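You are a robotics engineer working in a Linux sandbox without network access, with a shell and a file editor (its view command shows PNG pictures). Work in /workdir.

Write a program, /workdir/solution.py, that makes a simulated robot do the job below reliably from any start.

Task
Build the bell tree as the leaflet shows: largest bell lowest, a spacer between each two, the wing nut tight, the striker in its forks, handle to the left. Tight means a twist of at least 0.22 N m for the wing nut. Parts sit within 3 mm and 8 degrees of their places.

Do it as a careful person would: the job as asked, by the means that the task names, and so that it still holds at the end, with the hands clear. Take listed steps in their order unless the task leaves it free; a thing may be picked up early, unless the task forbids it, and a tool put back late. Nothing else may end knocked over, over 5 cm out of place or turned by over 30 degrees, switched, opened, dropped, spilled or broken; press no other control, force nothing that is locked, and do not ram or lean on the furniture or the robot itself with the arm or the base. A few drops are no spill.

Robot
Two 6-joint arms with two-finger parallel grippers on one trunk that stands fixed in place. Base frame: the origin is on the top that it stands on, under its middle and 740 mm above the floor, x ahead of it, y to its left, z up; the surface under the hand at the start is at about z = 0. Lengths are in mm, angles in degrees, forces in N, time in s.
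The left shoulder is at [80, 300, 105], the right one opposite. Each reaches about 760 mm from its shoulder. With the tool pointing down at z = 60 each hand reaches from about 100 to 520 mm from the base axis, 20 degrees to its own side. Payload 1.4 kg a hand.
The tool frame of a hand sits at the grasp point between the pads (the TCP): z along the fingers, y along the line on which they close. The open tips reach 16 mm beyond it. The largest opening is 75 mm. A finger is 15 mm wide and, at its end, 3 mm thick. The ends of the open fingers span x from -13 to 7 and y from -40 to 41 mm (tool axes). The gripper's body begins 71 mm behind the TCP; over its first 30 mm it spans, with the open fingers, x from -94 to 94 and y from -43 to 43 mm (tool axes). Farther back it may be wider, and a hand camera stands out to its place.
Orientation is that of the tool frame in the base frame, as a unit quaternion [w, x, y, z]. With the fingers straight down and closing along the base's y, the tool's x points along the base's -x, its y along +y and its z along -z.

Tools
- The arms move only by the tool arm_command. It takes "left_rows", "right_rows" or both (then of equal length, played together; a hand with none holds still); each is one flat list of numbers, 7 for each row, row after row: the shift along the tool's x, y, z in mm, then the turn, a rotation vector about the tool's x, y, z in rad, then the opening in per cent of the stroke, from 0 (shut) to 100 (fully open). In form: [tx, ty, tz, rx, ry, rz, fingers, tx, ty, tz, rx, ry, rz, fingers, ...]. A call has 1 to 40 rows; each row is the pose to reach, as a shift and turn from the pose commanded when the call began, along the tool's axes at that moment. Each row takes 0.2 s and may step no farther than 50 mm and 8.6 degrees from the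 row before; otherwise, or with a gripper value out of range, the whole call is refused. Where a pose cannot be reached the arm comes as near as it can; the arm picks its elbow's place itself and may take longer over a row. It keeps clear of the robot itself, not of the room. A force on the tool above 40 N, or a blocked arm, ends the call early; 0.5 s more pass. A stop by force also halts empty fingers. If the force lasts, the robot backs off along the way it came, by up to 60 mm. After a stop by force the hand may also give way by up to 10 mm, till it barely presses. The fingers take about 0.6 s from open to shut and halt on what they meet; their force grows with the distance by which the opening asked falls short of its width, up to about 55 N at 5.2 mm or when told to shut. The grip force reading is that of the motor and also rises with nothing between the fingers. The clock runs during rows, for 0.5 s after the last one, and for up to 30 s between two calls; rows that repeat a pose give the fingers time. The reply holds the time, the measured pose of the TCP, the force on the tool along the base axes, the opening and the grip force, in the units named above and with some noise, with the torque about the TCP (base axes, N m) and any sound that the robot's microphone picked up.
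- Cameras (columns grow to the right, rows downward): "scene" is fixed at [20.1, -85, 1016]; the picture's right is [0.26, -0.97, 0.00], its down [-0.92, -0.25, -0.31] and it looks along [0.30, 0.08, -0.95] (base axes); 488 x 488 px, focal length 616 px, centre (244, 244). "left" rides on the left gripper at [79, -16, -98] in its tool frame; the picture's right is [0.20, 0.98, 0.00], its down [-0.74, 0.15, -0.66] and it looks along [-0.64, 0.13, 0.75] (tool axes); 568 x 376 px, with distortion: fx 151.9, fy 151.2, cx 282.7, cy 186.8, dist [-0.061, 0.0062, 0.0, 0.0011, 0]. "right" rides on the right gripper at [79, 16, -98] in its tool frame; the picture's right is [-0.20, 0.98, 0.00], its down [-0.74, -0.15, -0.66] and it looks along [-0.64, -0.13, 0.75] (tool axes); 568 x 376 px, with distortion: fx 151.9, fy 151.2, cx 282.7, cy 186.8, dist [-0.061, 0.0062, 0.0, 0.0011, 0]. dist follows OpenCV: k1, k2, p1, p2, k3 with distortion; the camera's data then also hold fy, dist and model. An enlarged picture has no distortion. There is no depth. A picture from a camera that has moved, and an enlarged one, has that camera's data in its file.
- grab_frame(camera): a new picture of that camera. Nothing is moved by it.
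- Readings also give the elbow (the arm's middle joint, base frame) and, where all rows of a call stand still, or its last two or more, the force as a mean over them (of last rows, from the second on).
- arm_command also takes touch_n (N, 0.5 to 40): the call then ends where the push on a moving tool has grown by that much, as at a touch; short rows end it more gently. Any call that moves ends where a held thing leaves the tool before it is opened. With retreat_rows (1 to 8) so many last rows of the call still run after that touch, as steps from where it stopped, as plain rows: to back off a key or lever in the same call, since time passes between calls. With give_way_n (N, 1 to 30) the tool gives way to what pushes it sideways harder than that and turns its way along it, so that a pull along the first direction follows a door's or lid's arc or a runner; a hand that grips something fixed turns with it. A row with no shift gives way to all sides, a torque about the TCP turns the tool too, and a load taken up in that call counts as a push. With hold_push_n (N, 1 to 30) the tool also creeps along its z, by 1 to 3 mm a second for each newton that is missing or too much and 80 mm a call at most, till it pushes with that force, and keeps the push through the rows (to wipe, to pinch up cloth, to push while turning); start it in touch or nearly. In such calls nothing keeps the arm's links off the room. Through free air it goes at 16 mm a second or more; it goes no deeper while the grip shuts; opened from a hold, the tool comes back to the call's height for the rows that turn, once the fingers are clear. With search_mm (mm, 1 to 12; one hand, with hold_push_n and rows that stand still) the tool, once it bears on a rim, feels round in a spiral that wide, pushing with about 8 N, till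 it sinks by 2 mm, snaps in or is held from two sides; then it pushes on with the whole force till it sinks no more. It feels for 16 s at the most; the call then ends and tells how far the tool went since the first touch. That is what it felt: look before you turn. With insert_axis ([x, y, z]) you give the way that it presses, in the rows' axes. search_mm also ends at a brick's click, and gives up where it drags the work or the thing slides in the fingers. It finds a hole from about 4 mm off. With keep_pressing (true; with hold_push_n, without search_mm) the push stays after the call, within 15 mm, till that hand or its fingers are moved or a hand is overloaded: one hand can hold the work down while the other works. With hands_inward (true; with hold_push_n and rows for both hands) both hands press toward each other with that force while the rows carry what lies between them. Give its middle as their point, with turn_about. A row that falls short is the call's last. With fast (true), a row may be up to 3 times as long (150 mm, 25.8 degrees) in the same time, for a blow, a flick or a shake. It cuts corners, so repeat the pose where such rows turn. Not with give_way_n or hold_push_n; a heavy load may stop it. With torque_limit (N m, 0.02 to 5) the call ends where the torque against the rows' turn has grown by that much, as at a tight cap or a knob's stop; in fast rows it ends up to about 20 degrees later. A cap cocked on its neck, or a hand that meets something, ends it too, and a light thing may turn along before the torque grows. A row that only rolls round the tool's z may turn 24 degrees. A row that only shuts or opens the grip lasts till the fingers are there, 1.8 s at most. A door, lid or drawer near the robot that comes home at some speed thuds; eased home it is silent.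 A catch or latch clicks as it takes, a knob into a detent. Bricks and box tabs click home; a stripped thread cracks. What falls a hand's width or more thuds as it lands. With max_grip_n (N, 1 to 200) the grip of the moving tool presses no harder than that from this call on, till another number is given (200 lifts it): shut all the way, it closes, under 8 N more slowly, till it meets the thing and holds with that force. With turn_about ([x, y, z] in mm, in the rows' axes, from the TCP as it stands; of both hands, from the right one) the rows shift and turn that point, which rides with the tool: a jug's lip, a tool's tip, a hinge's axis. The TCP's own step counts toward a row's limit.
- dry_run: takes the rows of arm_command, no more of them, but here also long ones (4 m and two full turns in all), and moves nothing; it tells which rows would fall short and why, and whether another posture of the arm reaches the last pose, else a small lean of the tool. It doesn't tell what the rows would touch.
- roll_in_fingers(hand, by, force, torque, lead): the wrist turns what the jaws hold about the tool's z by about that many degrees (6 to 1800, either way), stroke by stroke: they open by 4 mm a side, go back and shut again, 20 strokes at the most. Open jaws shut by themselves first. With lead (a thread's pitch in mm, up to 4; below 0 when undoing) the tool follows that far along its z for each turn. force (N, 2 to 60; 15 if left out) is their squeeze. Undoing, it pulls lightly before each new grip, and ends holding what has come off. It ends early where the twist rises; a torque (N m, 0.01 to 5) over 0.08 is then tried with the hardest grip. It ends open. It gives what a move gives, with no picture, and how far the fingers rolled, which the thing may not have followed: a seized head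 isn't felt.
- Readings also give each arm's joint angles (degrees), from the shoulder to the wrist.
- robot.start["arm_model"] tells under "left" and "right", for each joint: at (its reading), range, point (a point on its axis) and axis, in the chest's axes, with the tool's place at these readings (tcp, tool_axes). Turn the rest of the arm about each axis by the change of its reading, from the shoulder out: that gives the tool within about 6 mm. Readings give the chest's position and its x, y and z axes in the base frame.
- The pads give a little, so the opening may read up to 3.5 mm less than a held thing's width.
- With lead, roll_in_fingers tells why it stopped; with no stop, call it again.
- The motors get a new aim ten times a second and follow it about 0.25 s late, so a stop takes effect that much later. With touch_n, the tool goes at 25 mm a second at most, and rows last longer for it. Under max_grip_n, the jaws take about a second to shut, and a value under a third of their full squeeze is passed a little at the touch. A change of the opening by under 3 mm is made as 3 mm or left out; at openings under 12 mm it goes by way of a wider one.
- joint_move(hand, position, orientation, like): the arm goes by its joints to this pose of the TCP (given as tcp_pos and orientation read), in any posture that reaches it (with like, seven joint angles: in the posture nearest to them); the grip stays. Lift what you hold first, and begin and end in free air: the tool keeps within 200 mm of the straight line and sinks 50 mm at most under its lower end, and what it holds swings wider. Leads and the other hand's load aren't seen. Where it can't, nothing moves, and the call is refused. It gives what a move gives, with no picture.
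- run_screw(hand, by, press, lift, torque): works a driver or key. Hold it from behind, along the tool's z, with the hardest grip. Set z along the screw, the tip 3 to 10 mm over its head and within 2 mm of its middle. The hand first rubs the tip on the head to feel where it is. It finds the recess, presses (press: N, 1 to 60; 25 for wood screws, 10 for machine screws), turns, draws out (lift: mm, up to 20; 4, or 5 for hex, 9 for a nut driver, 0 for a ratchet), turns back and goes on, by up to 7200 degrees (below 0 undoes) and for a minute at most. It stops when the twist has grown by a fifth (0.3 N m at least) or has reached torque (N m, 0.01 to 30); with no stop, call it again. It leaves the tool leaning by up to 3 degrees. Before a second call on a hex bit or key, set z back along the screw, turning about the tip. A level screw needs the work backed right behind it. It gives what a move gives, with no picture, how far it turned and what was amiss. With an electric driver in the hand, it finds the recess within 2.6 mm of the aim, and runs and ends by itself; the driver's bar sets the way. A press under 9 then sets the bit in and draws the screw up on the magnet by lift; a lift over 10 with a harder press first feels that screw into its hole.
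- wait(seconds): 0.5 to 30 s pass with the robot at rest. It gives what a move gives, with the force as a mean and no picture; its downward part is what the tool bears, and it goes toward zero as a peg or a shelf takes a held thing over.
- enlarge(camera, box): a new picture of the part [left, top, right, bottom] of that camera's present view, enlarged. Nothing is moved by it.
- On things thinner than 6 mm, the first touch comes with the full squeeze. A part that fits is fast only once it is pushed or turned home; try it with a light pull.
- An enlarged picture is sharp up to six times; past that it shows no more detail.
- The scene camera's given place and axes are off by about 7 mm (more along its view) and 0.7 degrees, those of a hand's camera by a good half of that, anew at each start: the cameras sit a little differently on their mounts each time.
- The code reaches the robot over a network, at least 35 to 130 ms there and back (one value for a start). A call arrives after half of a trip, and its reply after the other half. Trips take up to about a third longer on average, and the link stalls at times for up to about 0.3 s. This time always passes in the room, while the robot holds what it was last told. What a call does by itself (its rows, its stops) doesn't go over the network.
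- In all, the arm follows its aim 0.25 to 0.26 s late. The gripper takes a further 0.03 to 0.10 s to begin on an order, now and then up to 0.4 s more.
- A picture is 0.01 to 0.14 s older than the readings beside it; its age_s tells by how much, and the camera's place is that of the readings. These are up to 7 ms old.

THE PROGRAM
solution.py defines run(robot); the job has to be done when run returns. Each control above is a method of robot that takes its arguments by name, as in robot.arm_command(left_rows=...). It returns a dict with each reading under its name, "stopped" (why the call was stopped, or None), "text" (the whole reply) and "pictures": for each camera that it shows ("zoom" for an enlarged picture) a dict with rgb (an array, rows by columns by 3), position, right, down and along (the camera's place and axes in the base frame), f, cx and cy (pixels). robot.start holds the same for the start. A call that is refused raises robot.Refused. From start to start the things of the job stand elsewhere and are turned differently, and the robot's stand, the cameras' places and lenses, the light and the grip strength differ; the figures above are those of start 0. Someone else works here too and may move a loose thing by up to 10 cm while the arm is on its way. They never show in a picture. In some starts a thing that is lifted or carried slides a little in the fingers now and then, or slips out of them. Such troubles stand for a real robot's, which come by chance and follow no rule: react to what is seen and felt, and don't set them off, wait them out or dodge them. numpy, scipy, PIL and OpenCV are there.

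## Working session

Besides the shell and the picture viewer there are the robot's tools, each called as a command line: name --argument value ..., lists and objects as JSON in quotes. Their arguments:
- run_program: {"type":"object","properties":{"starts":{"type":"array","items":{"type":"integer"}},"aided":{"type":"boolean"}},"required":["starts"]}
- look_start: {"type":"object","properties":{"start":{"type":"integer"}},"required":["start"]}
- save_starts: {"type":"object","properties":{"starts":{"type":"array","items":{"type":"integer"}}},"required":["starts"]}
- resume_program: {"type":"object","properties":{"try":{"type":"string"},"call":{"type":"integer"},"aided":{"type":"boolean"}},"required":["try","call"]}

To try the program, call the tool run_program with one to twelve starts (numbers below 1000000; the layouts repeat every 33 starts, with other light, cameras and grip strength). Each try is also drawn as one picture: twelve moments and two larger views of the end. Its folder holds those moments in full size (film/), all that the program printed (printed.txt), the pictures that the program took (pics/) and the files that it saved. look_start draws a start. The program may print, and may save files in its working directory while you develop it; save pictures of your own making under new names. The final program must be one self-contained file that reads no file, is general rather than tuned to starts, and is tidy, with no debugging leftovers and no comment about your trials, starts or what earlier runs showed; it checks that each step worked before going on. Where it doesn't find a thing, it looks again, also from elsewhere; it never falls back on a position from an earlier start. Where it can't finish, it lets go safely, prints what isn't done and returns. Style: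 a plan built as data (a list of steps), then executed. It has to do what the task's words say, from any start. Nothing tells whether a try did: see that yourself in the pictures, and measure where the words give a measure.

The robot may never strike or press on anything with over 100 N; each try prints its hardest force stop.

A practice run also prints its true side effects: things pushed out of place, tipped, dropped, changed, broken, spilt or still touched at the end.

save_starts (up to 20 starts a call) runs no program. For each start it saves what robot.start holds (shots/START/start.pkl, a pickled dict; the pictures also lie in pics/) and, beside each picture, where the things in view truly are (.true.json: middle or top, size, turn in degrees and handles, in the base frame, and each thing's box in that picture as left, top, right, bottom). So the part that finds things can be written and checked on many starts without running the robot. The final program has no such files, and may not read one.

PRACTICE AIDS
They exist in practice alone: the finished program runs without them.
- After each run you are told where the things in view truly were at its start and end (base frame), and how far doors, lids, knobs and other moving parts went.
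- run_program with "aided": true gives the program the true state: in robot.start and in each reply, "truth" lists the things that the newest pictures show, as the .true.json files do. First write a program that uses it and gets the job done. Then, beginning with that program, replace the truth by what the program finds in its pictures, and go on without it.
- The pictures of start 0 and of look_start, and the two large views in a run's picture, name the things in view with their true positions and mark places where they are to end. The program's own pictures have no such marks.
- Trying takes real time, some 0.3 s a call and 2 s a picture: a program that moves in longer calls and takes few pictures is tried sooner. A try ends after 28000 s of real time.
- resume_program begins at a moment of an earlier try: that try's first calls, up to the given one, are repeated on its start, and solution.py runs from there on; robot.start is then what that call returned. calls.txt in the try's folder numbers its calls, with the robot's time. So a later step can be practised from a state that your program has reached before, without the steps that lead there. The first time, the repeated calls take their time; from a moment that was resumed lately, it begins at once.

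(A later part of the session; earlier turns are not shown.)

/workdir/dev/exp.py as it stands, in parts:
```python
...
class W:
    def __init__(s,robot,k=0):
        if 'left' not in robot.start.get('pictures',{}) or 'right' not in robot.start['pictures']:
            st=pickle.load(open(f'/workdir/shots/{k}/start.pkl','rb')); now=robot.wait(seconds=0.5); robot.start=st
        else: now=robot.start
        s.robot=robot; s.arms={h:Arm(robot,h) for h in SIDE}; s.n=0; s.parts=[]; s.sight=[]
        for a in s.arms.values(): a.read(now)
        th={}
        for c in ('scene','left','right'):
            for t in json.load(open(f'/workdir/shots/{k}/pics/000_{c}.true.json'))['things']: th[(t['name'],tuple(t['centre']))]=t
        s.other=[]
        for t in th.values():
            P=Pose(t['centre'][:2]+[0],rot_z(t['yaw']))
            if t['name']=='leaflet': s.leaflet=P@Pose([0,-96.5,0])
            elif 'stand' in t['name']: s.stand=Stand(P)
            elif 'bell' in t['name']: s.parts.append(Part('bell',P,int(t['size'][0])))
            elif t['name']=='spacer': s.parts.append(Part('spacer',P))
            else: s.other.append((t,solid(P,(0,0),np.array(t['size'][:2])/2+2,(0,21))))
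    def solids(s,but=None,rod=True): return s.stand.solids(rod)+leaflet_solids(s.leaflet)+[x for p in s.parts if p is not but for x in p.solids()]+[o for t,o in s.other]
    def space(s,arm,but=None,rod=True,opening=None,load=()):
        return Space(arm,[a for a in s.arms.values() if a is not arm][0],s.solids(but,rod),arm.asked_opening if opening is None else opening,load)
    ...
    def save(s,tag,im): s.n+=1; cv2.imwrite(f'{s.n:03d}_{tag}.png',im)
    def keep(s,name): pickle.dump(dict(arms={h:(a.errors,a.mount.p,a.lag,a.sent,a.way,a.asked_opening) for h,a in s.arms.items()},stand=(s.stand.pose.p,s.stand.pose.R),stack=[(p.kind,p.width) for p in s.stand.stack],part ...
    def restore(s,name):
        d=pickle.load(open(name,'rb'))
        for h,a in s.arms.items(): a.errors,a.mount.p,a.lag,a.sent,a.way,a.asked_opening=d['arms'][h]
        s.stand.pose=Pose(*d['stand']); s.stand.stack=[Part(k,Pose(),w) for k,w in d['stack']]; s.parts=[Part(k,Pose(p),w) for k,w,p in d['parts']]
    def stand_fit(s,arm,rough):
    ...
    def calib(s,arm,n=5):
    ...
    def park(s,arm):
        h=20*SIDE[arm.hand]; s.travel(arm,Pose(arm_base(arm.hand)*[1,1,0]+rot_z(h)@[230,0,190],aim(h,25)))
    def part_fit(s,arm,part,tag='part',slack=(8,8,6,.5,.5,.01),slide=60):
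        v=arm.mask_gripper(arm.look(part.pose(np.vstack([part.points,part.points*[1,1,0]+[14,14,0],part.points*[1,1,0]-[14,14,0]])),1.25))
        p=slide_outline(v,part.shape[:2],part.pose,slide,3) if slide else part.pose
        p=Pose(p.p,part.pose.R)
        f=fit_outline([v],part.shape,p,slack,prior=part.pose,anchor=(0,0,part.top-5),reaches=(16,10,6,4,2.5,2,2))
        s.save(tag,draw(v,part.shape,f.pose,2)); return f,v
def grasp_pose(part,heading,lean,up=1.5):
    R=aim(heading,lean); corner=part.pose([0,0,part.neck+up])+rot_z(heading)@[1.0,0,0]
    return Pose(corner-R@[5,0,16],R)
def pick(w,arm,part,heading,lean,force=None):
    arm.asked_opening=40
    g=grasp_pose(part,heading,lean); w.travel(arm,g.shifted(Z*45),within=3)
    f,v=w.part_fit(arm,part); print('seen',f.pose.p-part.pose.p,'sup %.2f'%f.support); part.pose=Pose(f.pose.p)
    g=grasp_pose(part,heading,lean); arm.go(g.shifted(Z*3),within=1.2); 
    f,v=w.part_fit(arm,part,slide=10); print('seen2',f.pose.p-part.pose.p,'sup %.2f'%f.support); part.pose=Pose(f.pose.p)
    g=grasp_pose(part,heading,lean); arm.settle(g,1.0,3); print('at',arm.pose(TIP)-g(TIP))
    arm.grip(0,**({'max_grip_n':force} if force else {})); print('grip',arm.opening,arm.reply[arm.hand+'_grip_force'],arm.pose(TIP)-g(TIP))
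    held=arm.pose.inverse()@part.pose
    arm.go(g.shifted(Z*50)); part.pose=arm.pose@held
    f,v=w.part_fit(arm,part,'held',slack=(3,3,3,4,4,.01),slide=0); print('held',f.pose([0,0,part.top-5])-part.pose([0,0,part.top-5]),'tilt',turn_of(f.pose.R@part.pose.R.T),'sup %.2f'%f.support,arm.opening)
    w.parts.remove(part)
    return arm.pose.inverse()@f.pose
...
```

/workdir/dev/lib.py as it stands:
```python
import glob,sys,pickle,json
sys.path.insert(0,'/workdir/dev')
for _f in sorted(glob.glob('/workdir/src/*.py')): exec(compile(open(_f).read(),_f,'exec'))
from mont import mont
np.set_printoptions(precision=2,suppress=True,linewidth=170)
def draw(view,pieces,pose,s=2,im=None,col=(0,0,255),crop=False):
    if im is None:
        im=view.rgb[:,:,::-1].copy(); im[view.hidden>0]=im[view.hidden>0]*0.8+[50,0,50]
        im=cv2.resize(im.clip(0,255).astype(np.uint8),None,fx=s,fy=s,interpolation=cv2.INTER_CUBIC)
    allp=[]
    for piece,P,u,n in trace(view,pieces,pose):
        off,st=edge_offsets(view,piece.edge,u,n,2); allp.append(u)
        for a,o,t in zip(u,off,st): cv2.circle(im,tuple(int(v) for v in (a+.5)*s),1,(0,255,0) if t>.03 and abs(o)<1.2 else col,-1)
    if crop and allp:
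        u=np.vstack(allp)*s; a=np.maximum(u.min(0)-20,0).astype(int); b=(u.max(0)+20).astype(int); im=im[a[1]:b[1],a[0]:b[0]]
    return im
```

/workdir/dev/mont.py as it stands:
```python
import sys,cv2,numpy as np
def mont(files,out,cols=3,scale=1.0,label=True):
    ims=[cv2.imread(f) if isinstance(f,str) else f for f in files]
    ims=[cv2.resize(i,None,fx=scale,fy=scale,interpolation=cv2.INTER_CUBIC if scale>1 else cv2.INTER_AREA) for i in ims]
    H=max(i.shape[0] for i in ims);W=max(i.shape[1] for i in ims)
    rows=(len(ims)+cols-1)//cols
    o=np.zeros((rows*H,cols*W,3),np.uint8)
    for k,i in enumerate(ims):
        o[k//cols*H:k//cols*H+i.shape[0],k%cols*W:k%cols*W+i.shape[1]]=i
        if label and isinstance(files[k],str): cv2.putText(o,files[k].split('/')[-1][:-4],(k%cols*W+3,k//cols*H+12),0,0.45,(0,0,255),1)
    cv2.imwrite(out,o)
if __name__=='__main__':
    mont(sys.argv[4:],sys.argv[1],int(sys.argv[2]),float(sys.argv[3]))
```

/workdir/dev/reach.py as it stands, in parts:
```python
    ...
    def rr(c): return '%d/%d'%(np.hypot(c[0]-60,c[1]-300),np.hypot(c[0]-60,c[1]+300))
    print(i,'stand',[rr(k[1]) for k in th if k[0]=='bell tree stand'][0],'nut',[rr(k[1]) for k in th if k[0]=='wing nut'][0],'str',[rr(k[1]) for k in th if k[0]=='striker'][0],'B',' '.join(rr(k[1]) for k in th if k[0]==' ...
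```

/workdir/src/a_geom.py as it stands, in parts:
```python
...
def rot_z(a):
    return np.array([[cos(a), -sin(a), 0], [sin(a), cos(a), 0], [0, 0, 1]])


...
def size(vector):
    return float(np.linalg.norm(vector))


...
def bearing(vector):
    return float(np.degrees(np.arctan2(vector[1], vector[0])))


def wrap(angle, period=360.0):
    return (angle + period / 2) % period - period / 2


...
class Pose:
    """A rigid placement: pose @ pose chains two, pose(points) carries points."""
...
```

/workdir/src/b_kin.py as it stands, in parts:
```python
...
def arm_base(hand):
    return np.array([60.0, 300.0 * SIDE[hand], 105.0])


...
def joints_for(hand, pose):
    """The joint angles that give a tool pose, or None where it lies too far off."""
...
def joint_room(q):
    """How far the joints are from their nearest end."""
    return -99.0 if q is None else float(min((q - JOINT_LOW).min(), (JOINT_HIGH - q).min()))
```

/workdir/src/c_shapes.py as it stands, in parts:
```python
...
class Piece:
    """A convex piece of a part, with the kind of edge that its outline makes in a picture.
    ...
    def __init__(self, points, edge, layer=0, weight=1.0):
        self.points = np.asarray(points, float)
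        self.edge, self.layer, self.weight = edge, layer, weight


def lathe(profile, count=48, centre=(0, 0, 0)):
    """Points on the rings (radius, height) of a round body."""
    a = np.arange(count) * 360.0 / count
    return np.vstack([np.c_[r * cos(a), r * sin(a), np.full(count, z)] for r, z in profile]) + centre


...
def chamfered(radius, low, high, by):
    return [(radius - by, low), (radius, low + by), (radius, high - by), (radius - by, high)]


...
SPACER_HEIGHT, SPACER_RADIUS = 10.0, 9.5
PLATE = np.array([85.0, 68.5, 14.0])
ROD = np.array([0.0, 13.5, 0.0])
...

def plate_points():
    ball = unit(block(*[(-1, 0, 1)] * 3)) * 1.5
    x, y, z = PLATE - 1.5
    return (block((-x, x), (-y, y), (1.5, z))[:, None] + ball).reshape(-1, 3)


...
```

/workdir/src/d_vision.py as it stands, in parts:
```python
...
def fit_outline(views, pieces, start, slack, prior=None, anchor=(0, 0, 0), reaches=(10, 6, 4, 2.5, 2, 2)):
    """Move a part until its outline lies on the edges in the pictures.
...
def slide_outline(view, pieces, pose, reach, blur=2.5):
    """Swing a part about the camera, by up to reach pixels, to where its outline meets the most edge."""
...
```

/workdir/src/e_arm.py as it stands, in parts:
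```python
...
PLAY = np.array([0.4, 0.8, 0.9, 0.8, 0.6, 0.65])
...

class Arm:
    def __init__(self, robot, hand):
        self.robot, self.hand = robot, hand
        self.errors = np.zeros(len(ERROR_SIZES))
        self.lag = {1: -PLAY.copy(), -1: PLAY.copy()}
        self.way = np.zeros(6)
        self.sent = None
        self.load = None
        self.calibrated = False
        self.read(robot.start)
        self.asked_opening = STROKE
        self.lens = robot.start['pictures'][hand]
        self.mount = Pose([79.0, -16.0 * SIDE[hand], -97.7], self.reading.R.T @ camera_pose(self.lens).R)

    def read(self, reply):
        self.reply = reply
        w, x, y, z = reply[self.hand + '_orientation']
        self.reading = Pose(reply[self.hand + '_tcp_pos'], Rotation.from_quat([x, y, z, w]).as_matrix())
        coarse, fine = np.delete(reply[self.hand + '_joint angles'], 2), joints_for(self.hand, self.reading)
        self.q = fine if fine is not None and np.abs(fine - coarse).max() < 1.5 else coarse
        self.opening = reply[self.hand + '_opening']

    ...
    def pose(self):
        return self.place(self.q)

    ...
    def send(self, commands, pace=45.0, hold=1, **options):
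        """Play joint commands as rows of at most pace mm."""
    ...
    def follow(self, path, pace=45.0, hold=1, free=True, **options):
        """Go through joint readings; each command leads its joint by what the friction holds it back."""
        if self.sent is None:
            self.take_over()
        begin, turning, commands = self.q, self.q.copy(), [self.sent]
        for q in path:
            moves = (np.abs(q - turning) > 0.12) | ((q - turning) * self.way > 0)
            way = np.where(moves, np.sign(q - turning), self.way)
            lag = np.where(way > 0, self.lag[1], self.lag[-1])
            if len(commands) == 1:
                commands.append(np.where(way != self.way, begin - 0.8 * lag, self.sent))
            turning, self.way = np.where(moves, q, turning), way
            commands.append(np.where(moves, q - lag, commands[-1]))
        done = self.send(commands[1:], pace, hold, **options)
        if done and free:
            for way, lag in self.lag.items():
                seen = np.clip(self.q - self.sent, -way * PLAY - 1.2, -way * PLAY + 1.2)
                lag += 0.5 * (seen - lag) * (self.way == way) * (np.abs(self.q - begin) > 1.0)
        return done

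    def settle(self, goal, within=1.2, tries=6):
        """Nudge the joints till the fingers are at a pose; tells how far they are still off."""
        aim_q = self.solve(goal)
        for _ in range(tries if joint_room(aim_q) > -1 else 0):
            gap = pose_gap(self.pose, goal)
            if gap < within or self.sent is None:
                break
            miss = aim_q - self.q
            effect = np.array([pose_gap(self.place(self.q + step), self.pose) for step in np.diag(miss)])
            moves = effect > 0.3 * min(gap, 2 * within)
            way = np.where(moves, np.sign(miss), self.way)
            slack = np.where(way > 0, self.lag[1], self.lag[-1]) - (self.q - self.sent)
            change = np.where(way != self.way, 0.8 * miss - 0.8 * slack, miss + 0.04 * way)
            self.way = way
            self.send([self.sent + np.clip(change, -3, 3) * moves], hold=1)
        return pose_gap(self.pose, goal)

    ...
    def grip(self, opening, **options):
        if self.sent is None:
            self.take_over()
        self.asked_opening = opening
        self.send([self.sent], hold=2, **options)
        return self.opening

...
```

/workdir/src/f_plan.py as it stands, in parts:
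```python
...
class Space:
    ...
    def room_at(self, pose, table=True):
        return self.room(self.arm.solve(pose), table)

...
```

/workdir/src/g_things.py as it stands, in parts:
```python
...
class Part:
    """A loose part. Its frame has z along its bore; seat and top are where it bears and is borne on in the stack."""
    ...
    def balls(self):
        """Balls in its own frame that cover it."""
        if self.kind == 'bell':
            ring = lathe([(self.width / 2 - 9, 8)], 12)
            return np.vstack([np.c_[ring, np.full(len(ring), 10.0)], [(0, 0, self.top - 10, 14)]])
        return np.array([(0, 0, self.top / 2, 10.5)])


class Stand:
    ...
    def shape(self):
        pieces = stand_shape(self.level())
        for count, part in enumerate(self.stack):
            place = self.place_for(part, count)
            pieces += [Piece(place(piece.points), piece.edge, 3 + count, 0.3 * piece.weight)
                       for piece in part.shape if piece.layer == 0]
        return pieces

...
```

View /workdir/dev/m.png

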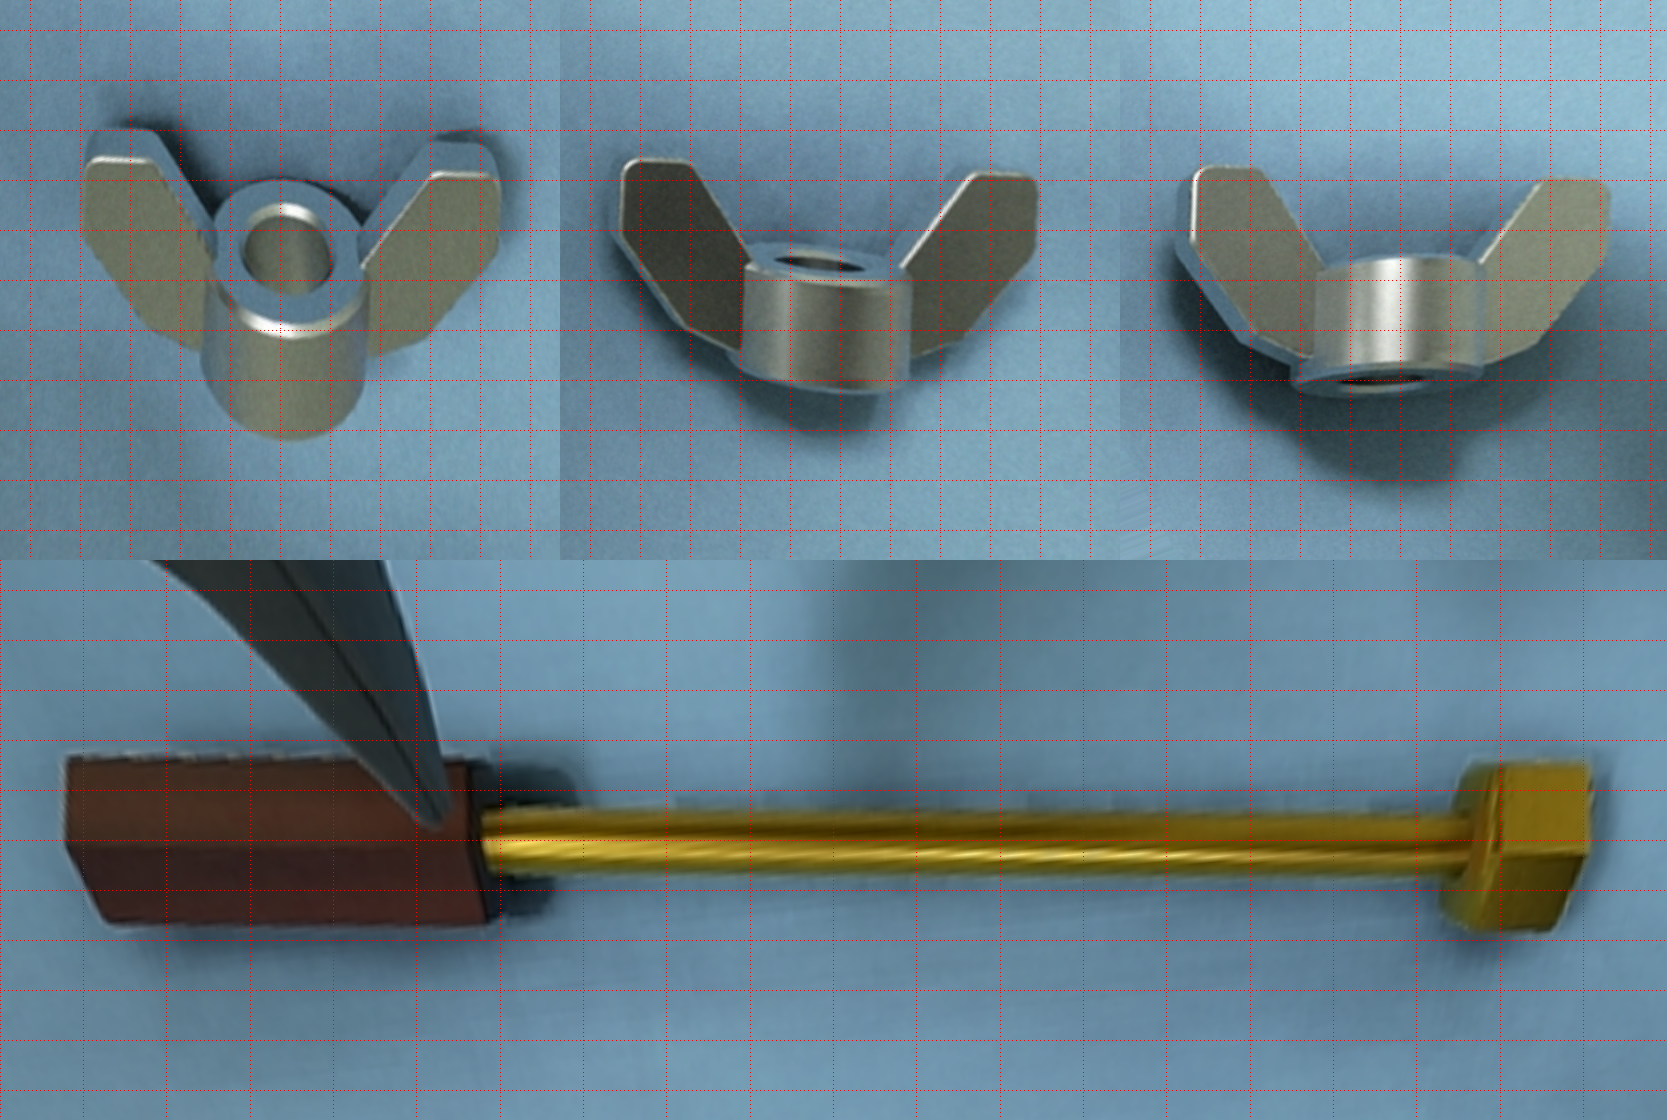

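```bash
cd /workdir && python3 - <<'EOF'
s=open('src/c_shapes.py').read()
s=s.replace("def plate_points():",'''def nut_shape():
    """The wing nut, with the origin under the middle of its hub and the wings along x."""
    wing = np.array([(7, 2.1), (13, 4.2), (21, 13.8), (21, 20), (20, 21), (14.2, 21), (7, 10.8)])
    wings = [np.array([(side * x, y, z) for x, z in wing for y in (-1.7, 1.7)]) for side in (1, -1)]
    hub = lathe([(7.9, 0), (HUB_RADIUS, 0.6), (8.1, HUB_HEIGHT - 0.6), (7.5, HUB_HEIGHT)])
    return [Piece(points, 'any') for points in (hub, *wings)]


def striker_shape():
    """The striker, with the origin at the middle of its axis, x towards its head and a flat side down."""
    def bar(profile, count):
        return lathe(profile, count)[:, [2, 0, 1]]
    return [Piece(bar([(8.66, -87.5), (8.66, -40.5)], 6), 'dark'),
            Piece(bar(chamfered(8.66, 75.5, 87.5, 1.0), 6), 'gold'),
            Piece(bar([(3, -41), (3, 76)], 16), 'gold')]


def plate_points():''')
s=s.replace("PLATE = np.array","HUB_HEIGHT, HUB_RADIUS = 11.5, 8.5\nPLATE = np.array")
open('src/c_shapes.py','w').write(s)
s=open('src/g_things.py').read()
s=s.replace("""        self.points = np""","""        elif kind == 'nut':
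            self.shape, self.seat, self.neck, self.top = nut_shape(), 0.0, 1.0, HUB_HEIGHT
        else:
            self.shape, self.seat, self.neck, self.top = striker_shape(), 0.0, 0.0, 0.0
        self.points = np""")
s=s.replace("""        return np.array([(0, 0, self.top / 2, 10.5)])""","""        if self.kind == 'striker':
            return np.array([(x, 0, 0, 9 if x < -40 or x > 75 else 5) for x in np.linspace(-81, 81, 15)])
        return np.array([(0, 0, self.top / 2, 10.5)] + [(x, 0, 15, 7) for x in (-15, 15) if self.kind == 'nut'])""")
open('src/g_things.py','w').write(s)
s=open('src/e_arm.py').read()
s=s.replace('''class Arm:
''','''class Friction:
    """How far each joint rests from its command: a sag, and a play against the way it last moved."""

    def __init__(self):
        self.state = np.c_[np.zeros(6), PLAY]
        self.spread = np.tile(np.diag([0.3, 0.15]) ** 2, (6, 1, 1))

    def lag(self, way):
        return self.state[:, 0] - way * self.state[:, 1]

    def doubt(self, sag):
        self.spread[:, 0, 0] += sag ** 2

    def learn(self, lag, way, moved):
        self.spread += np.diag([0.08, 0.02]) ** 2
        surprise = np.clip(lag - self.lag(way), -1.0, 1.0)
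        for joint in np.flatnonzero(moved):
            h = np.array([1.0, -way[joint]])
            gain = self.spread[joint] @ h / (h @ self.spread[joint] @ h + 0.16 ** 2)
            self.state[joint] += gain * surprise[joint]
            self.spread[joint] -= np.outer(gain, h @ self.spread[joint])
        self.state[:, 1] = np.clip(self.state[:, 1], 0.3 * PLAY, 2 * PLAY)


class Arm:
''')
s=s.replace("        self.lag = {1: -PLAY.copy(), -1: PLAY.copy()}\n","        self.friction = Friction()\n")
s=s.replace("            lag = np.where(way > 0, self.lag[1], self.lag[-1])\n","            lag = self.friction.lag(way)\n")
s=s.replace("np.where(way != self.way, begin - 0.8 * lag, self.sent)","np.where(way != self.way, begin - self.friction.lag(0.8 * way), self.sent)")
s=s.replace('''            for way, lag in self.lag.items():
                seen = np.clip(self.q - self.sent, -way * PLAY - 1.2, -way * PLAY + 1.2)
                lag += 0.5 * (seen - lag) * (self.way == way) * (np.abs(self.q - begin) > 1.0)
''','''            self.friction.doubt(np.abs(self.q - begin).max() / 200)
            self.friction.learn(self.q - self.sent, self.way, (self.q - begin) * self.way > 0.4)
''')
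s=s.replace("slack = np.where(way > 0, self.lag[1], self.lag[-1]) - (self.q - self.sent)","slack = self.friction.lag(way) - (self.q - self.sent)")
s=s.replace('''            self.way = way
            self.send([self.sent + np.clip(change, -3, 3) * moves], hold=1)
''','''            self.way, begin = way, self.q
            if self.send([self.sent + np.clip(change, -3, 3) * moves], hold=1):
                self.friction.learn(self.q - self.sent, way, (self.q - begin) * way > 0.2)
''')
open('src/e_arm.py','w').write(s)
s=open('dev/exp.py').read()
s=s.replace("a.errors,a.mount.p,a.lag,","a.errors,a.mount.p,a.friction.state,")
s=s.replace("            else: s.other.append","            elif t['name']=='wing nut' and t['tilt']<5: s.parts.append(Part('nut',P))\n            else: s.other.append")
s=s.replace("parts=[(p.kind,p.width,p.pose.p) for p in s.parts]","parts=[(p.kind,p.width,p.pose.p,p.pose.R) for p in s.parts],held=(s.held.p,s.held.R) if hasattr(s,'held') else None").replace("[Part(k,Pose(p),w) for k,w,p in d['parts']]","[Part(k,Pose(p,R),w) for k,w,p,R in d['parts']]\n        if d['held']: s.held=Pose(*d['held'])")
s=s.replace("    arm.grip(0,**","    arm.friction.doubt(.5)\n    arm.grip(0,**")
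s=s.replace("part.pose=Pose(f.pose.p)","part.pose=Pose(f.pose.p,rot_z(f.pose.yaw))")
s=s.replace("f=fit_outline([v],part.shape,p,slack,prior","slack=list(slack); slack[5]=4 if part.kind=='nut' else slack[5]\n        f=fit_outline([v],part.shape,p,slack,prior").replace("slide_outline(v,part.shape[:2],","slide_outline(v,[x for x in part.shape if x.layer==0],")
open('dev/exp.py','w').write(s)
import json,sys
sys.path.insert(0,'dev')
from lib import *
for k in range(33):
    th={}
    for c in ('scene','left','right'):
        for t in json.load(open(f'/workdir/shots/{k}/pics/000_{c}.true.json'))['things']: th[t['name']]=t
    st=th['bell tree stand']; rod=Pose(st['centre'][:2]+[0],rot_z(st['yaw']))(ROD); n=th.get('wing nut')
    print(k,'rod r',[round(size((rod-arm_base(h))[:2])) for h in SIDE],n and (n['centre'],n['yaw'],n['tilt'],[(round(size((n['centre']-arm_base(h))[:2])),round(wrap(n['yaw']-bearing(n['centre']-arm_base(h)),180))) for h in SIDE]))
EOF
```

```text
0 rod r [437, 430] ([186.0, 219.0, 9.0], 178.0, 90, [(150, 31), (534, -78)])
1 rod r [345, 309] ([336.0, 203.0, 9.0], -35.0, 90, [(293, -16), (574, 84)])
2 rod r [299, 475] ([288.0, 271.0, 11.0], -101.0, 0, [(230, 86), (615, 11)])
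3 rod r [650, 320] ([237.0, -189.0, 11.0], -17.0, 0, [(520, 53), (209, -49)])
4 rod r [655, 328] ([213.0, -162.0, 9.0], 141.0, 90, [(487, 33), (206, -81)])
5 rod r [593, 369] ([326.0, -106.0, 11.0], -37.0, 0, [(485, 20), (329, -73)])
6 rod r [369, 387] ([327.0, 170.0, 11.0], -97.0, 0, [(297, -71), (541, 23)])
7 rod r [547, 321] ([134.0, -74.0, 11.0], -20.0, 0, [(381, 59), (238, 88)])
8 rod r [525, 332] ([155.0, 30.0, 11.0], -34.0, 0, [(286, 37), (343, 72)])
9 rod r [397, 422] ([308.0, 162.0, 11.0], -85.0, 0, [(284, -56), (524, 33)])
10 rod r [558, 265] ([211.0, 28.0, 11.0], -11.0, 0, [(311, 50), (361, -76)])
11 rod r [355, 350] ([282.0, 156.0, 11.0], -107.0, 0, [(265, -74), (507, 9)])
12 rod r [405, 316] ([324.0, 101.0, 11.0], -95.0, 0, [(331, -58), (480, 28)])
13 rod r [362, 418] ([416.0, 168.0, 11.0], -121.0, 0, [(380, 79), (588, 6)])
14 rod r [525, 377] ([247.0, -19.0, 11.0], -52.0, 0, [(370, 8), (338, 72)])
15 rod r [549, 332] ([249.0, -39.0, 11.0], -51.0, 0, [(388, 10), (322, 75)])
16 rod r [430, 455] ([308.0, 265.0, 11.0], -69.0, 0, [(250, -61), (617, 45)])
17 rod r [376, 367] ([172.0, 176.0, 11.0], -77.0, 0, [(167, -29), (489, 26)])
18 rod r [525, 312] ([250.0, -9.0, 11.0], -47.0, 0, [(363, 11), (348, 76)])
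19 rod r [279, 549] ([304.0, 397.0, 11.0], -113.0, 0, [(263, 45), (738, -4)])
20 rod r [323, 486] ([315.0, 317.0, 11.0], -125.0, 0, [(256, 51), (668, -13)])
21 rod r [591, 388] ([286.0, -76.0, 9.0], 138.0, 90, [(439, 17), (318, -87)])
22 rod r [418, 331] ([271.0, 283.0, 11.0], -74.0, 0, [(212, -69), (620, 36)])
23 rod r [427, 437] ([312.0, 150.0, 11.0], -96.0, 0, [(293, -65), (516, 23)])
24 rod r [413, 321] ([299.0, 158.0, 11.0], -84.0, 0, [(278, -53), (517, 34)])
25 rod r [437, 411] ([280.0, 256.0, 9.0], 154.0, 90, [(224, -15), (598, 86)])
26 rod r [617, 353] ([241.0, -181.0, 11.0], -27.0, 0, [(514, 42), (217, -60)])
27 rod r [695, 343] ([327.0, -111.0, 9.0], -69.0, 90, [(490, -12), (327, 76)])
28 rod r [347, 283] ([283.0, 168.0, 11.0], -63.0, 0, [(259, -32), (518, 52)])
29 rod r [515, 421] ([237.0, 30.0, 11.0], -27.0, 0, [(323, 30), (374, -89)])
30 rod r [257, 425] ([168.0, 317.0, 11.0], -128.0, 0, [(109, 43), (626, -28)])
31 rod r [657, 375] ([246.0, -202.0, 9.0], 30.0, 90, [(535, -80), (210, 2)])
32 rod r [487, 295] ([305.0, 52.0, 11.0], -88.0, 0, [(349, -43), (429, 37)])
```

```bash
cd /workdir && cat > dev/t1.py <<'EOF'
from lib import *
# heading range at the rod for lean / radius
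for z in (175,190):
  print('corner z',z)
  for r in (260,300,340,380,420,440,480,550):
    row=[]
    for lean in (10,15,20,25,30,35,40,45,50,60):
        ok=[h for h in range(0,121,5) if joint_room(joints_for('left',Pose(arm_base('left')*[1,1,0]+[r,0,z]-aim(h,lean)@[5,0,16],aim(h,lean))))>4]
        row.append('%d:%s'%(lean,(str(ok[0])+'-' if ok[0] else '')+str(ok[-1]) if ok else '-'))
    print(r,*row)
EOF
python3 dev/t1.py
cat > solution.py <<'EOF'
import sys; sys.path.insert(0,'/workdir/dev')
from exp import *
def run(robot):
    w=W(robot,6)
    for a in w.arms.values(): w.park(a)
    arm=w.arms['left']; w.calib(arm)
    part=[p for p in w.parts if p.kind=='nut'][0]
    h=max((part.pose.yaw,part.pose.yaw+180),key=lambda h:w.space(arm,part,opening=40).room_at(grasp_pose(part,h,30),False))
    w.held=pick(w,arm,part,h,30)
    w.keep('state.pkl')
EOF
```

```text
corner z 175
260 10:40 15:55 20:60 25:65 30:65 35:65 40:65 45:65 50:60 60:60
300 10:30 15:55 20:60 25:65 30:65 35:65 40:65 45:65 50:65 60:65
340 10:- 15:45 20:60 25:65 30:65 35:65 40:70 45:70 50:70 60:65
380 10:- 15:25 20:50 25:60 30:65 35:65 40:65 45:70 50:70 60:70
420 10:- 15:- 20:35 25:50 30:55 35:60 40:65 45:65 50:65 60:70
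440 10:- 15:- 20:15 25:40 30:50 35:60 40:60 45:65 50:65 60:65
480 10:- 15:- 20:- 25:- 30:40 35:50 40:55 45:60 50:60 60:65
550 10:- 15:- 20:- 25:- 30:- 35:- 40:20 45:35 50:45 60:55
corner z 190
260 10:- 15:40 20:50 25:55 30:60 35:60 40:60 45:60 50:60 60:55
300 10:- 15:35 20:50 25:60 30:60 35:65 40:65 45:65 50:65 60:60
340 10:- 15:25 20:50 25:55 30:60 35:65 40:65 45:65 50:65 60:65
380 10:- 15:- 20:35 25:50 30:55 35:60 40:65 45:65 50:65 60:65
420 10:- 15:- 20:10 25:40 30:50 35:55 40:60 45:65 50:65 60:65
440 10:- 15:- 20:- 25:30 30:45 35:55 40:60 45:60 50:65 60:65
480 10:- 15:- 20:- 25:- 30:25 35:45 40:50 45:55 50:60 60:65
550 10:- 15:- 20:- 25:- 30:- 35:- 40:- 45:30 50:40 60:50
```

run_program --starts '[6]' --aided true

```text
start 6: the program ran to its end; ended at 50 s after 29 calls; force stops 0; side effects: bt nut is still touched; picture: runs/015_start6/film.png
truly, at the start (base frame, mm): bell tree stand middle [286.0, -2.0, 89.0], turned -17.0 degrees; cup bell middle [442.0, -178.0, 18.0], turned -105.0 degrees; spacer middle [190.0, 137.0, 5.0], turned -89.0 degrees; cup bell middle [485.0, 315.0, 17.0], turned -79.0 degrees; spacer middle [185.0, 199.0, 5.0], turned -88.0 degrees; cup bell middle [322.0, -288.0, 16.0], turned -90.0 degrees; spacer middle [113.0, 193.0, 5.0], turned -78.0 degrees; cup bell middle [406.0, 147.0, 15.0], turned -99.0 degrees; spacer middle [254.0, 157.0, 5.0], turned -90.0 degrees; cup bell middle [450.0, -329.0, 14.0], turned -128.0 degrees; spacer middle [316.0, 237.0, 5.0], turned 20.0 degrees; cup bell middle [317.0, -152.0, 13.0], turned -64.0 degrees; striker middle [133.0, -115.0, 7.0], turned -92.0 degrees; wing nut middle [327.0, 170.0, 11.0], turned -97.0 degrees; leaflet middle [615.0, -48.0, 133.0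], turned -91.0 degrees
truly, at the end (base frame, mm): bell tree stand middle [286.0, -2.0, 89.0], turned -17.0 degrees; cup bell middle [442.0, -178.0, 18.0], turned -105.0 degrees; spacer middle [190.0, 137.0, 5.0], turned -89.0 degrees; cup bell middle [485.0, 315.0, 17.0], turned -79.0 degrees; cup bell middle [322.0, -288.0, 16.0], turned -90.0 degrees; spacer middle [113.0, 193.0, 5.0], turned -78.0 degrees; cup bell middle [406.0, 147.0, 15.0], turned -99.0 degrees; cup bell middle [450.0, -329.0, 14.0], turned -128.0 degrees; spacer middle [316.0, 237.0, 5.0], turned 20.0 degrees; cup bell middle [317.0, -152.0, 13.0], turned -64.0 degrees; striker middle [133.0, -115.0, 7.0], turned -92.0 degrees; wing nut middle [327.0, 170.0, 59.0], turned -97.0 degrees; leaflet middle [615.0, -48.0, 133.0], turned -91.0 degrees
tips True [ 85.07 -20.12 -98.88]
left [ 45. -12. 107.  58.  83. -13.] vis 1.00 d 303 sup 0.93 166 pred err [-2.5  -4.09 11.05] [-5.01  2.58  1.67] res 0.2
left [ 58. -31. 131.  39. 102.  22.] vis 1.00 d 282 sup 0.84 217 pred err [0.17 2.4  1.57] [-1.36 -1.01  0.48] res 1.7
left [ 21.  -7. 113.  57.  46. -63.] vis 1.00 d 294 sup 0.88 223 pred err [2.36 6.33 3.48] [-0.74  0.    0.52] res 1.9
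left [ 70.   1. 105.  53. 124.  66.] vis 0.86 d 229 sup 0.95 229 pred err [1.48 1.6  0.63] [ 0.85  0.47 -0.13] res 2.2
left [58.  3. 96. 70. 91. 30.] vis 1.00 d 298 sup 0.96 249 pred err [ 1.78  1.34 -0.5 ] [0.16 0.42 0.19] res 2.5
[ 0.52 -0.13 -0.53  1.79  3.55 -3.79  4.93 -9.6  -4.6   1.06  0.44  1.3   0.95  0.93] [290.57  -8.06   0.  ] -17.364666890274922
seen [ 3.62 -2.65 -1.5 ] sup 0.86
seen2 [-0.32 -2.05  0.22] sup 0.67
at [ 0.62  0.1  -0.32]
grip 15.8 56.9 [-0.2   0.39 -0.42]
held [ 0.49  1.81 -0.33] tilt [ 0.18 -1.96  2.06] sup 0.91 15.8
```

```bash
cd /workdir; ls; wc -l src/*.py dev/*.py; cat solution.py
```

```text
dev
pics
runs
shots
solution.py
src
start0
  110 src/a_geom.py
   52 src/b_kin.py
  125 src/c_shapes.py
  214 src/d_vision.py
  233 src/e_arm.py
  129 src/f_plan.py
   77 src/g_things.py
   73 dev/ba.py
   40 dev/base.py
   19 dev/cal.py
   32 dev/dims.py
   32 dev/errfit.py
  131 dev/exp.py
   19 dev/fitkin.py
   31 dev/kin.py
   16 dev/lib.py
   13 dev/mont.py
   22 dev/reach.py
   21 dev/survey.py
   10 dev/t1.py
   36 dev/tipfit.py
   20 dev/v9.py
   28 dev/x_servo.py
 1483 total
import sys; sys.path.insert(0,'/workdir/dev')
from exp import *
def run(robot):
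    w=W(robot,6)
    for a in w.arms.values(): w.park(a)
    arm=w.arms['left']; w.calib(arm)
    part=[p for p in w.parts if p.kind=='nut'][0]
    h=max((part.pose.yaw,part.pose.yaw+180),key=lambda h:w.space(arm,part,opening=40).room_at(grasp_pose(part,h,30),False))
    w.held=pick(w,arm,part,h,30)
    w.keep('state.pkl')
```

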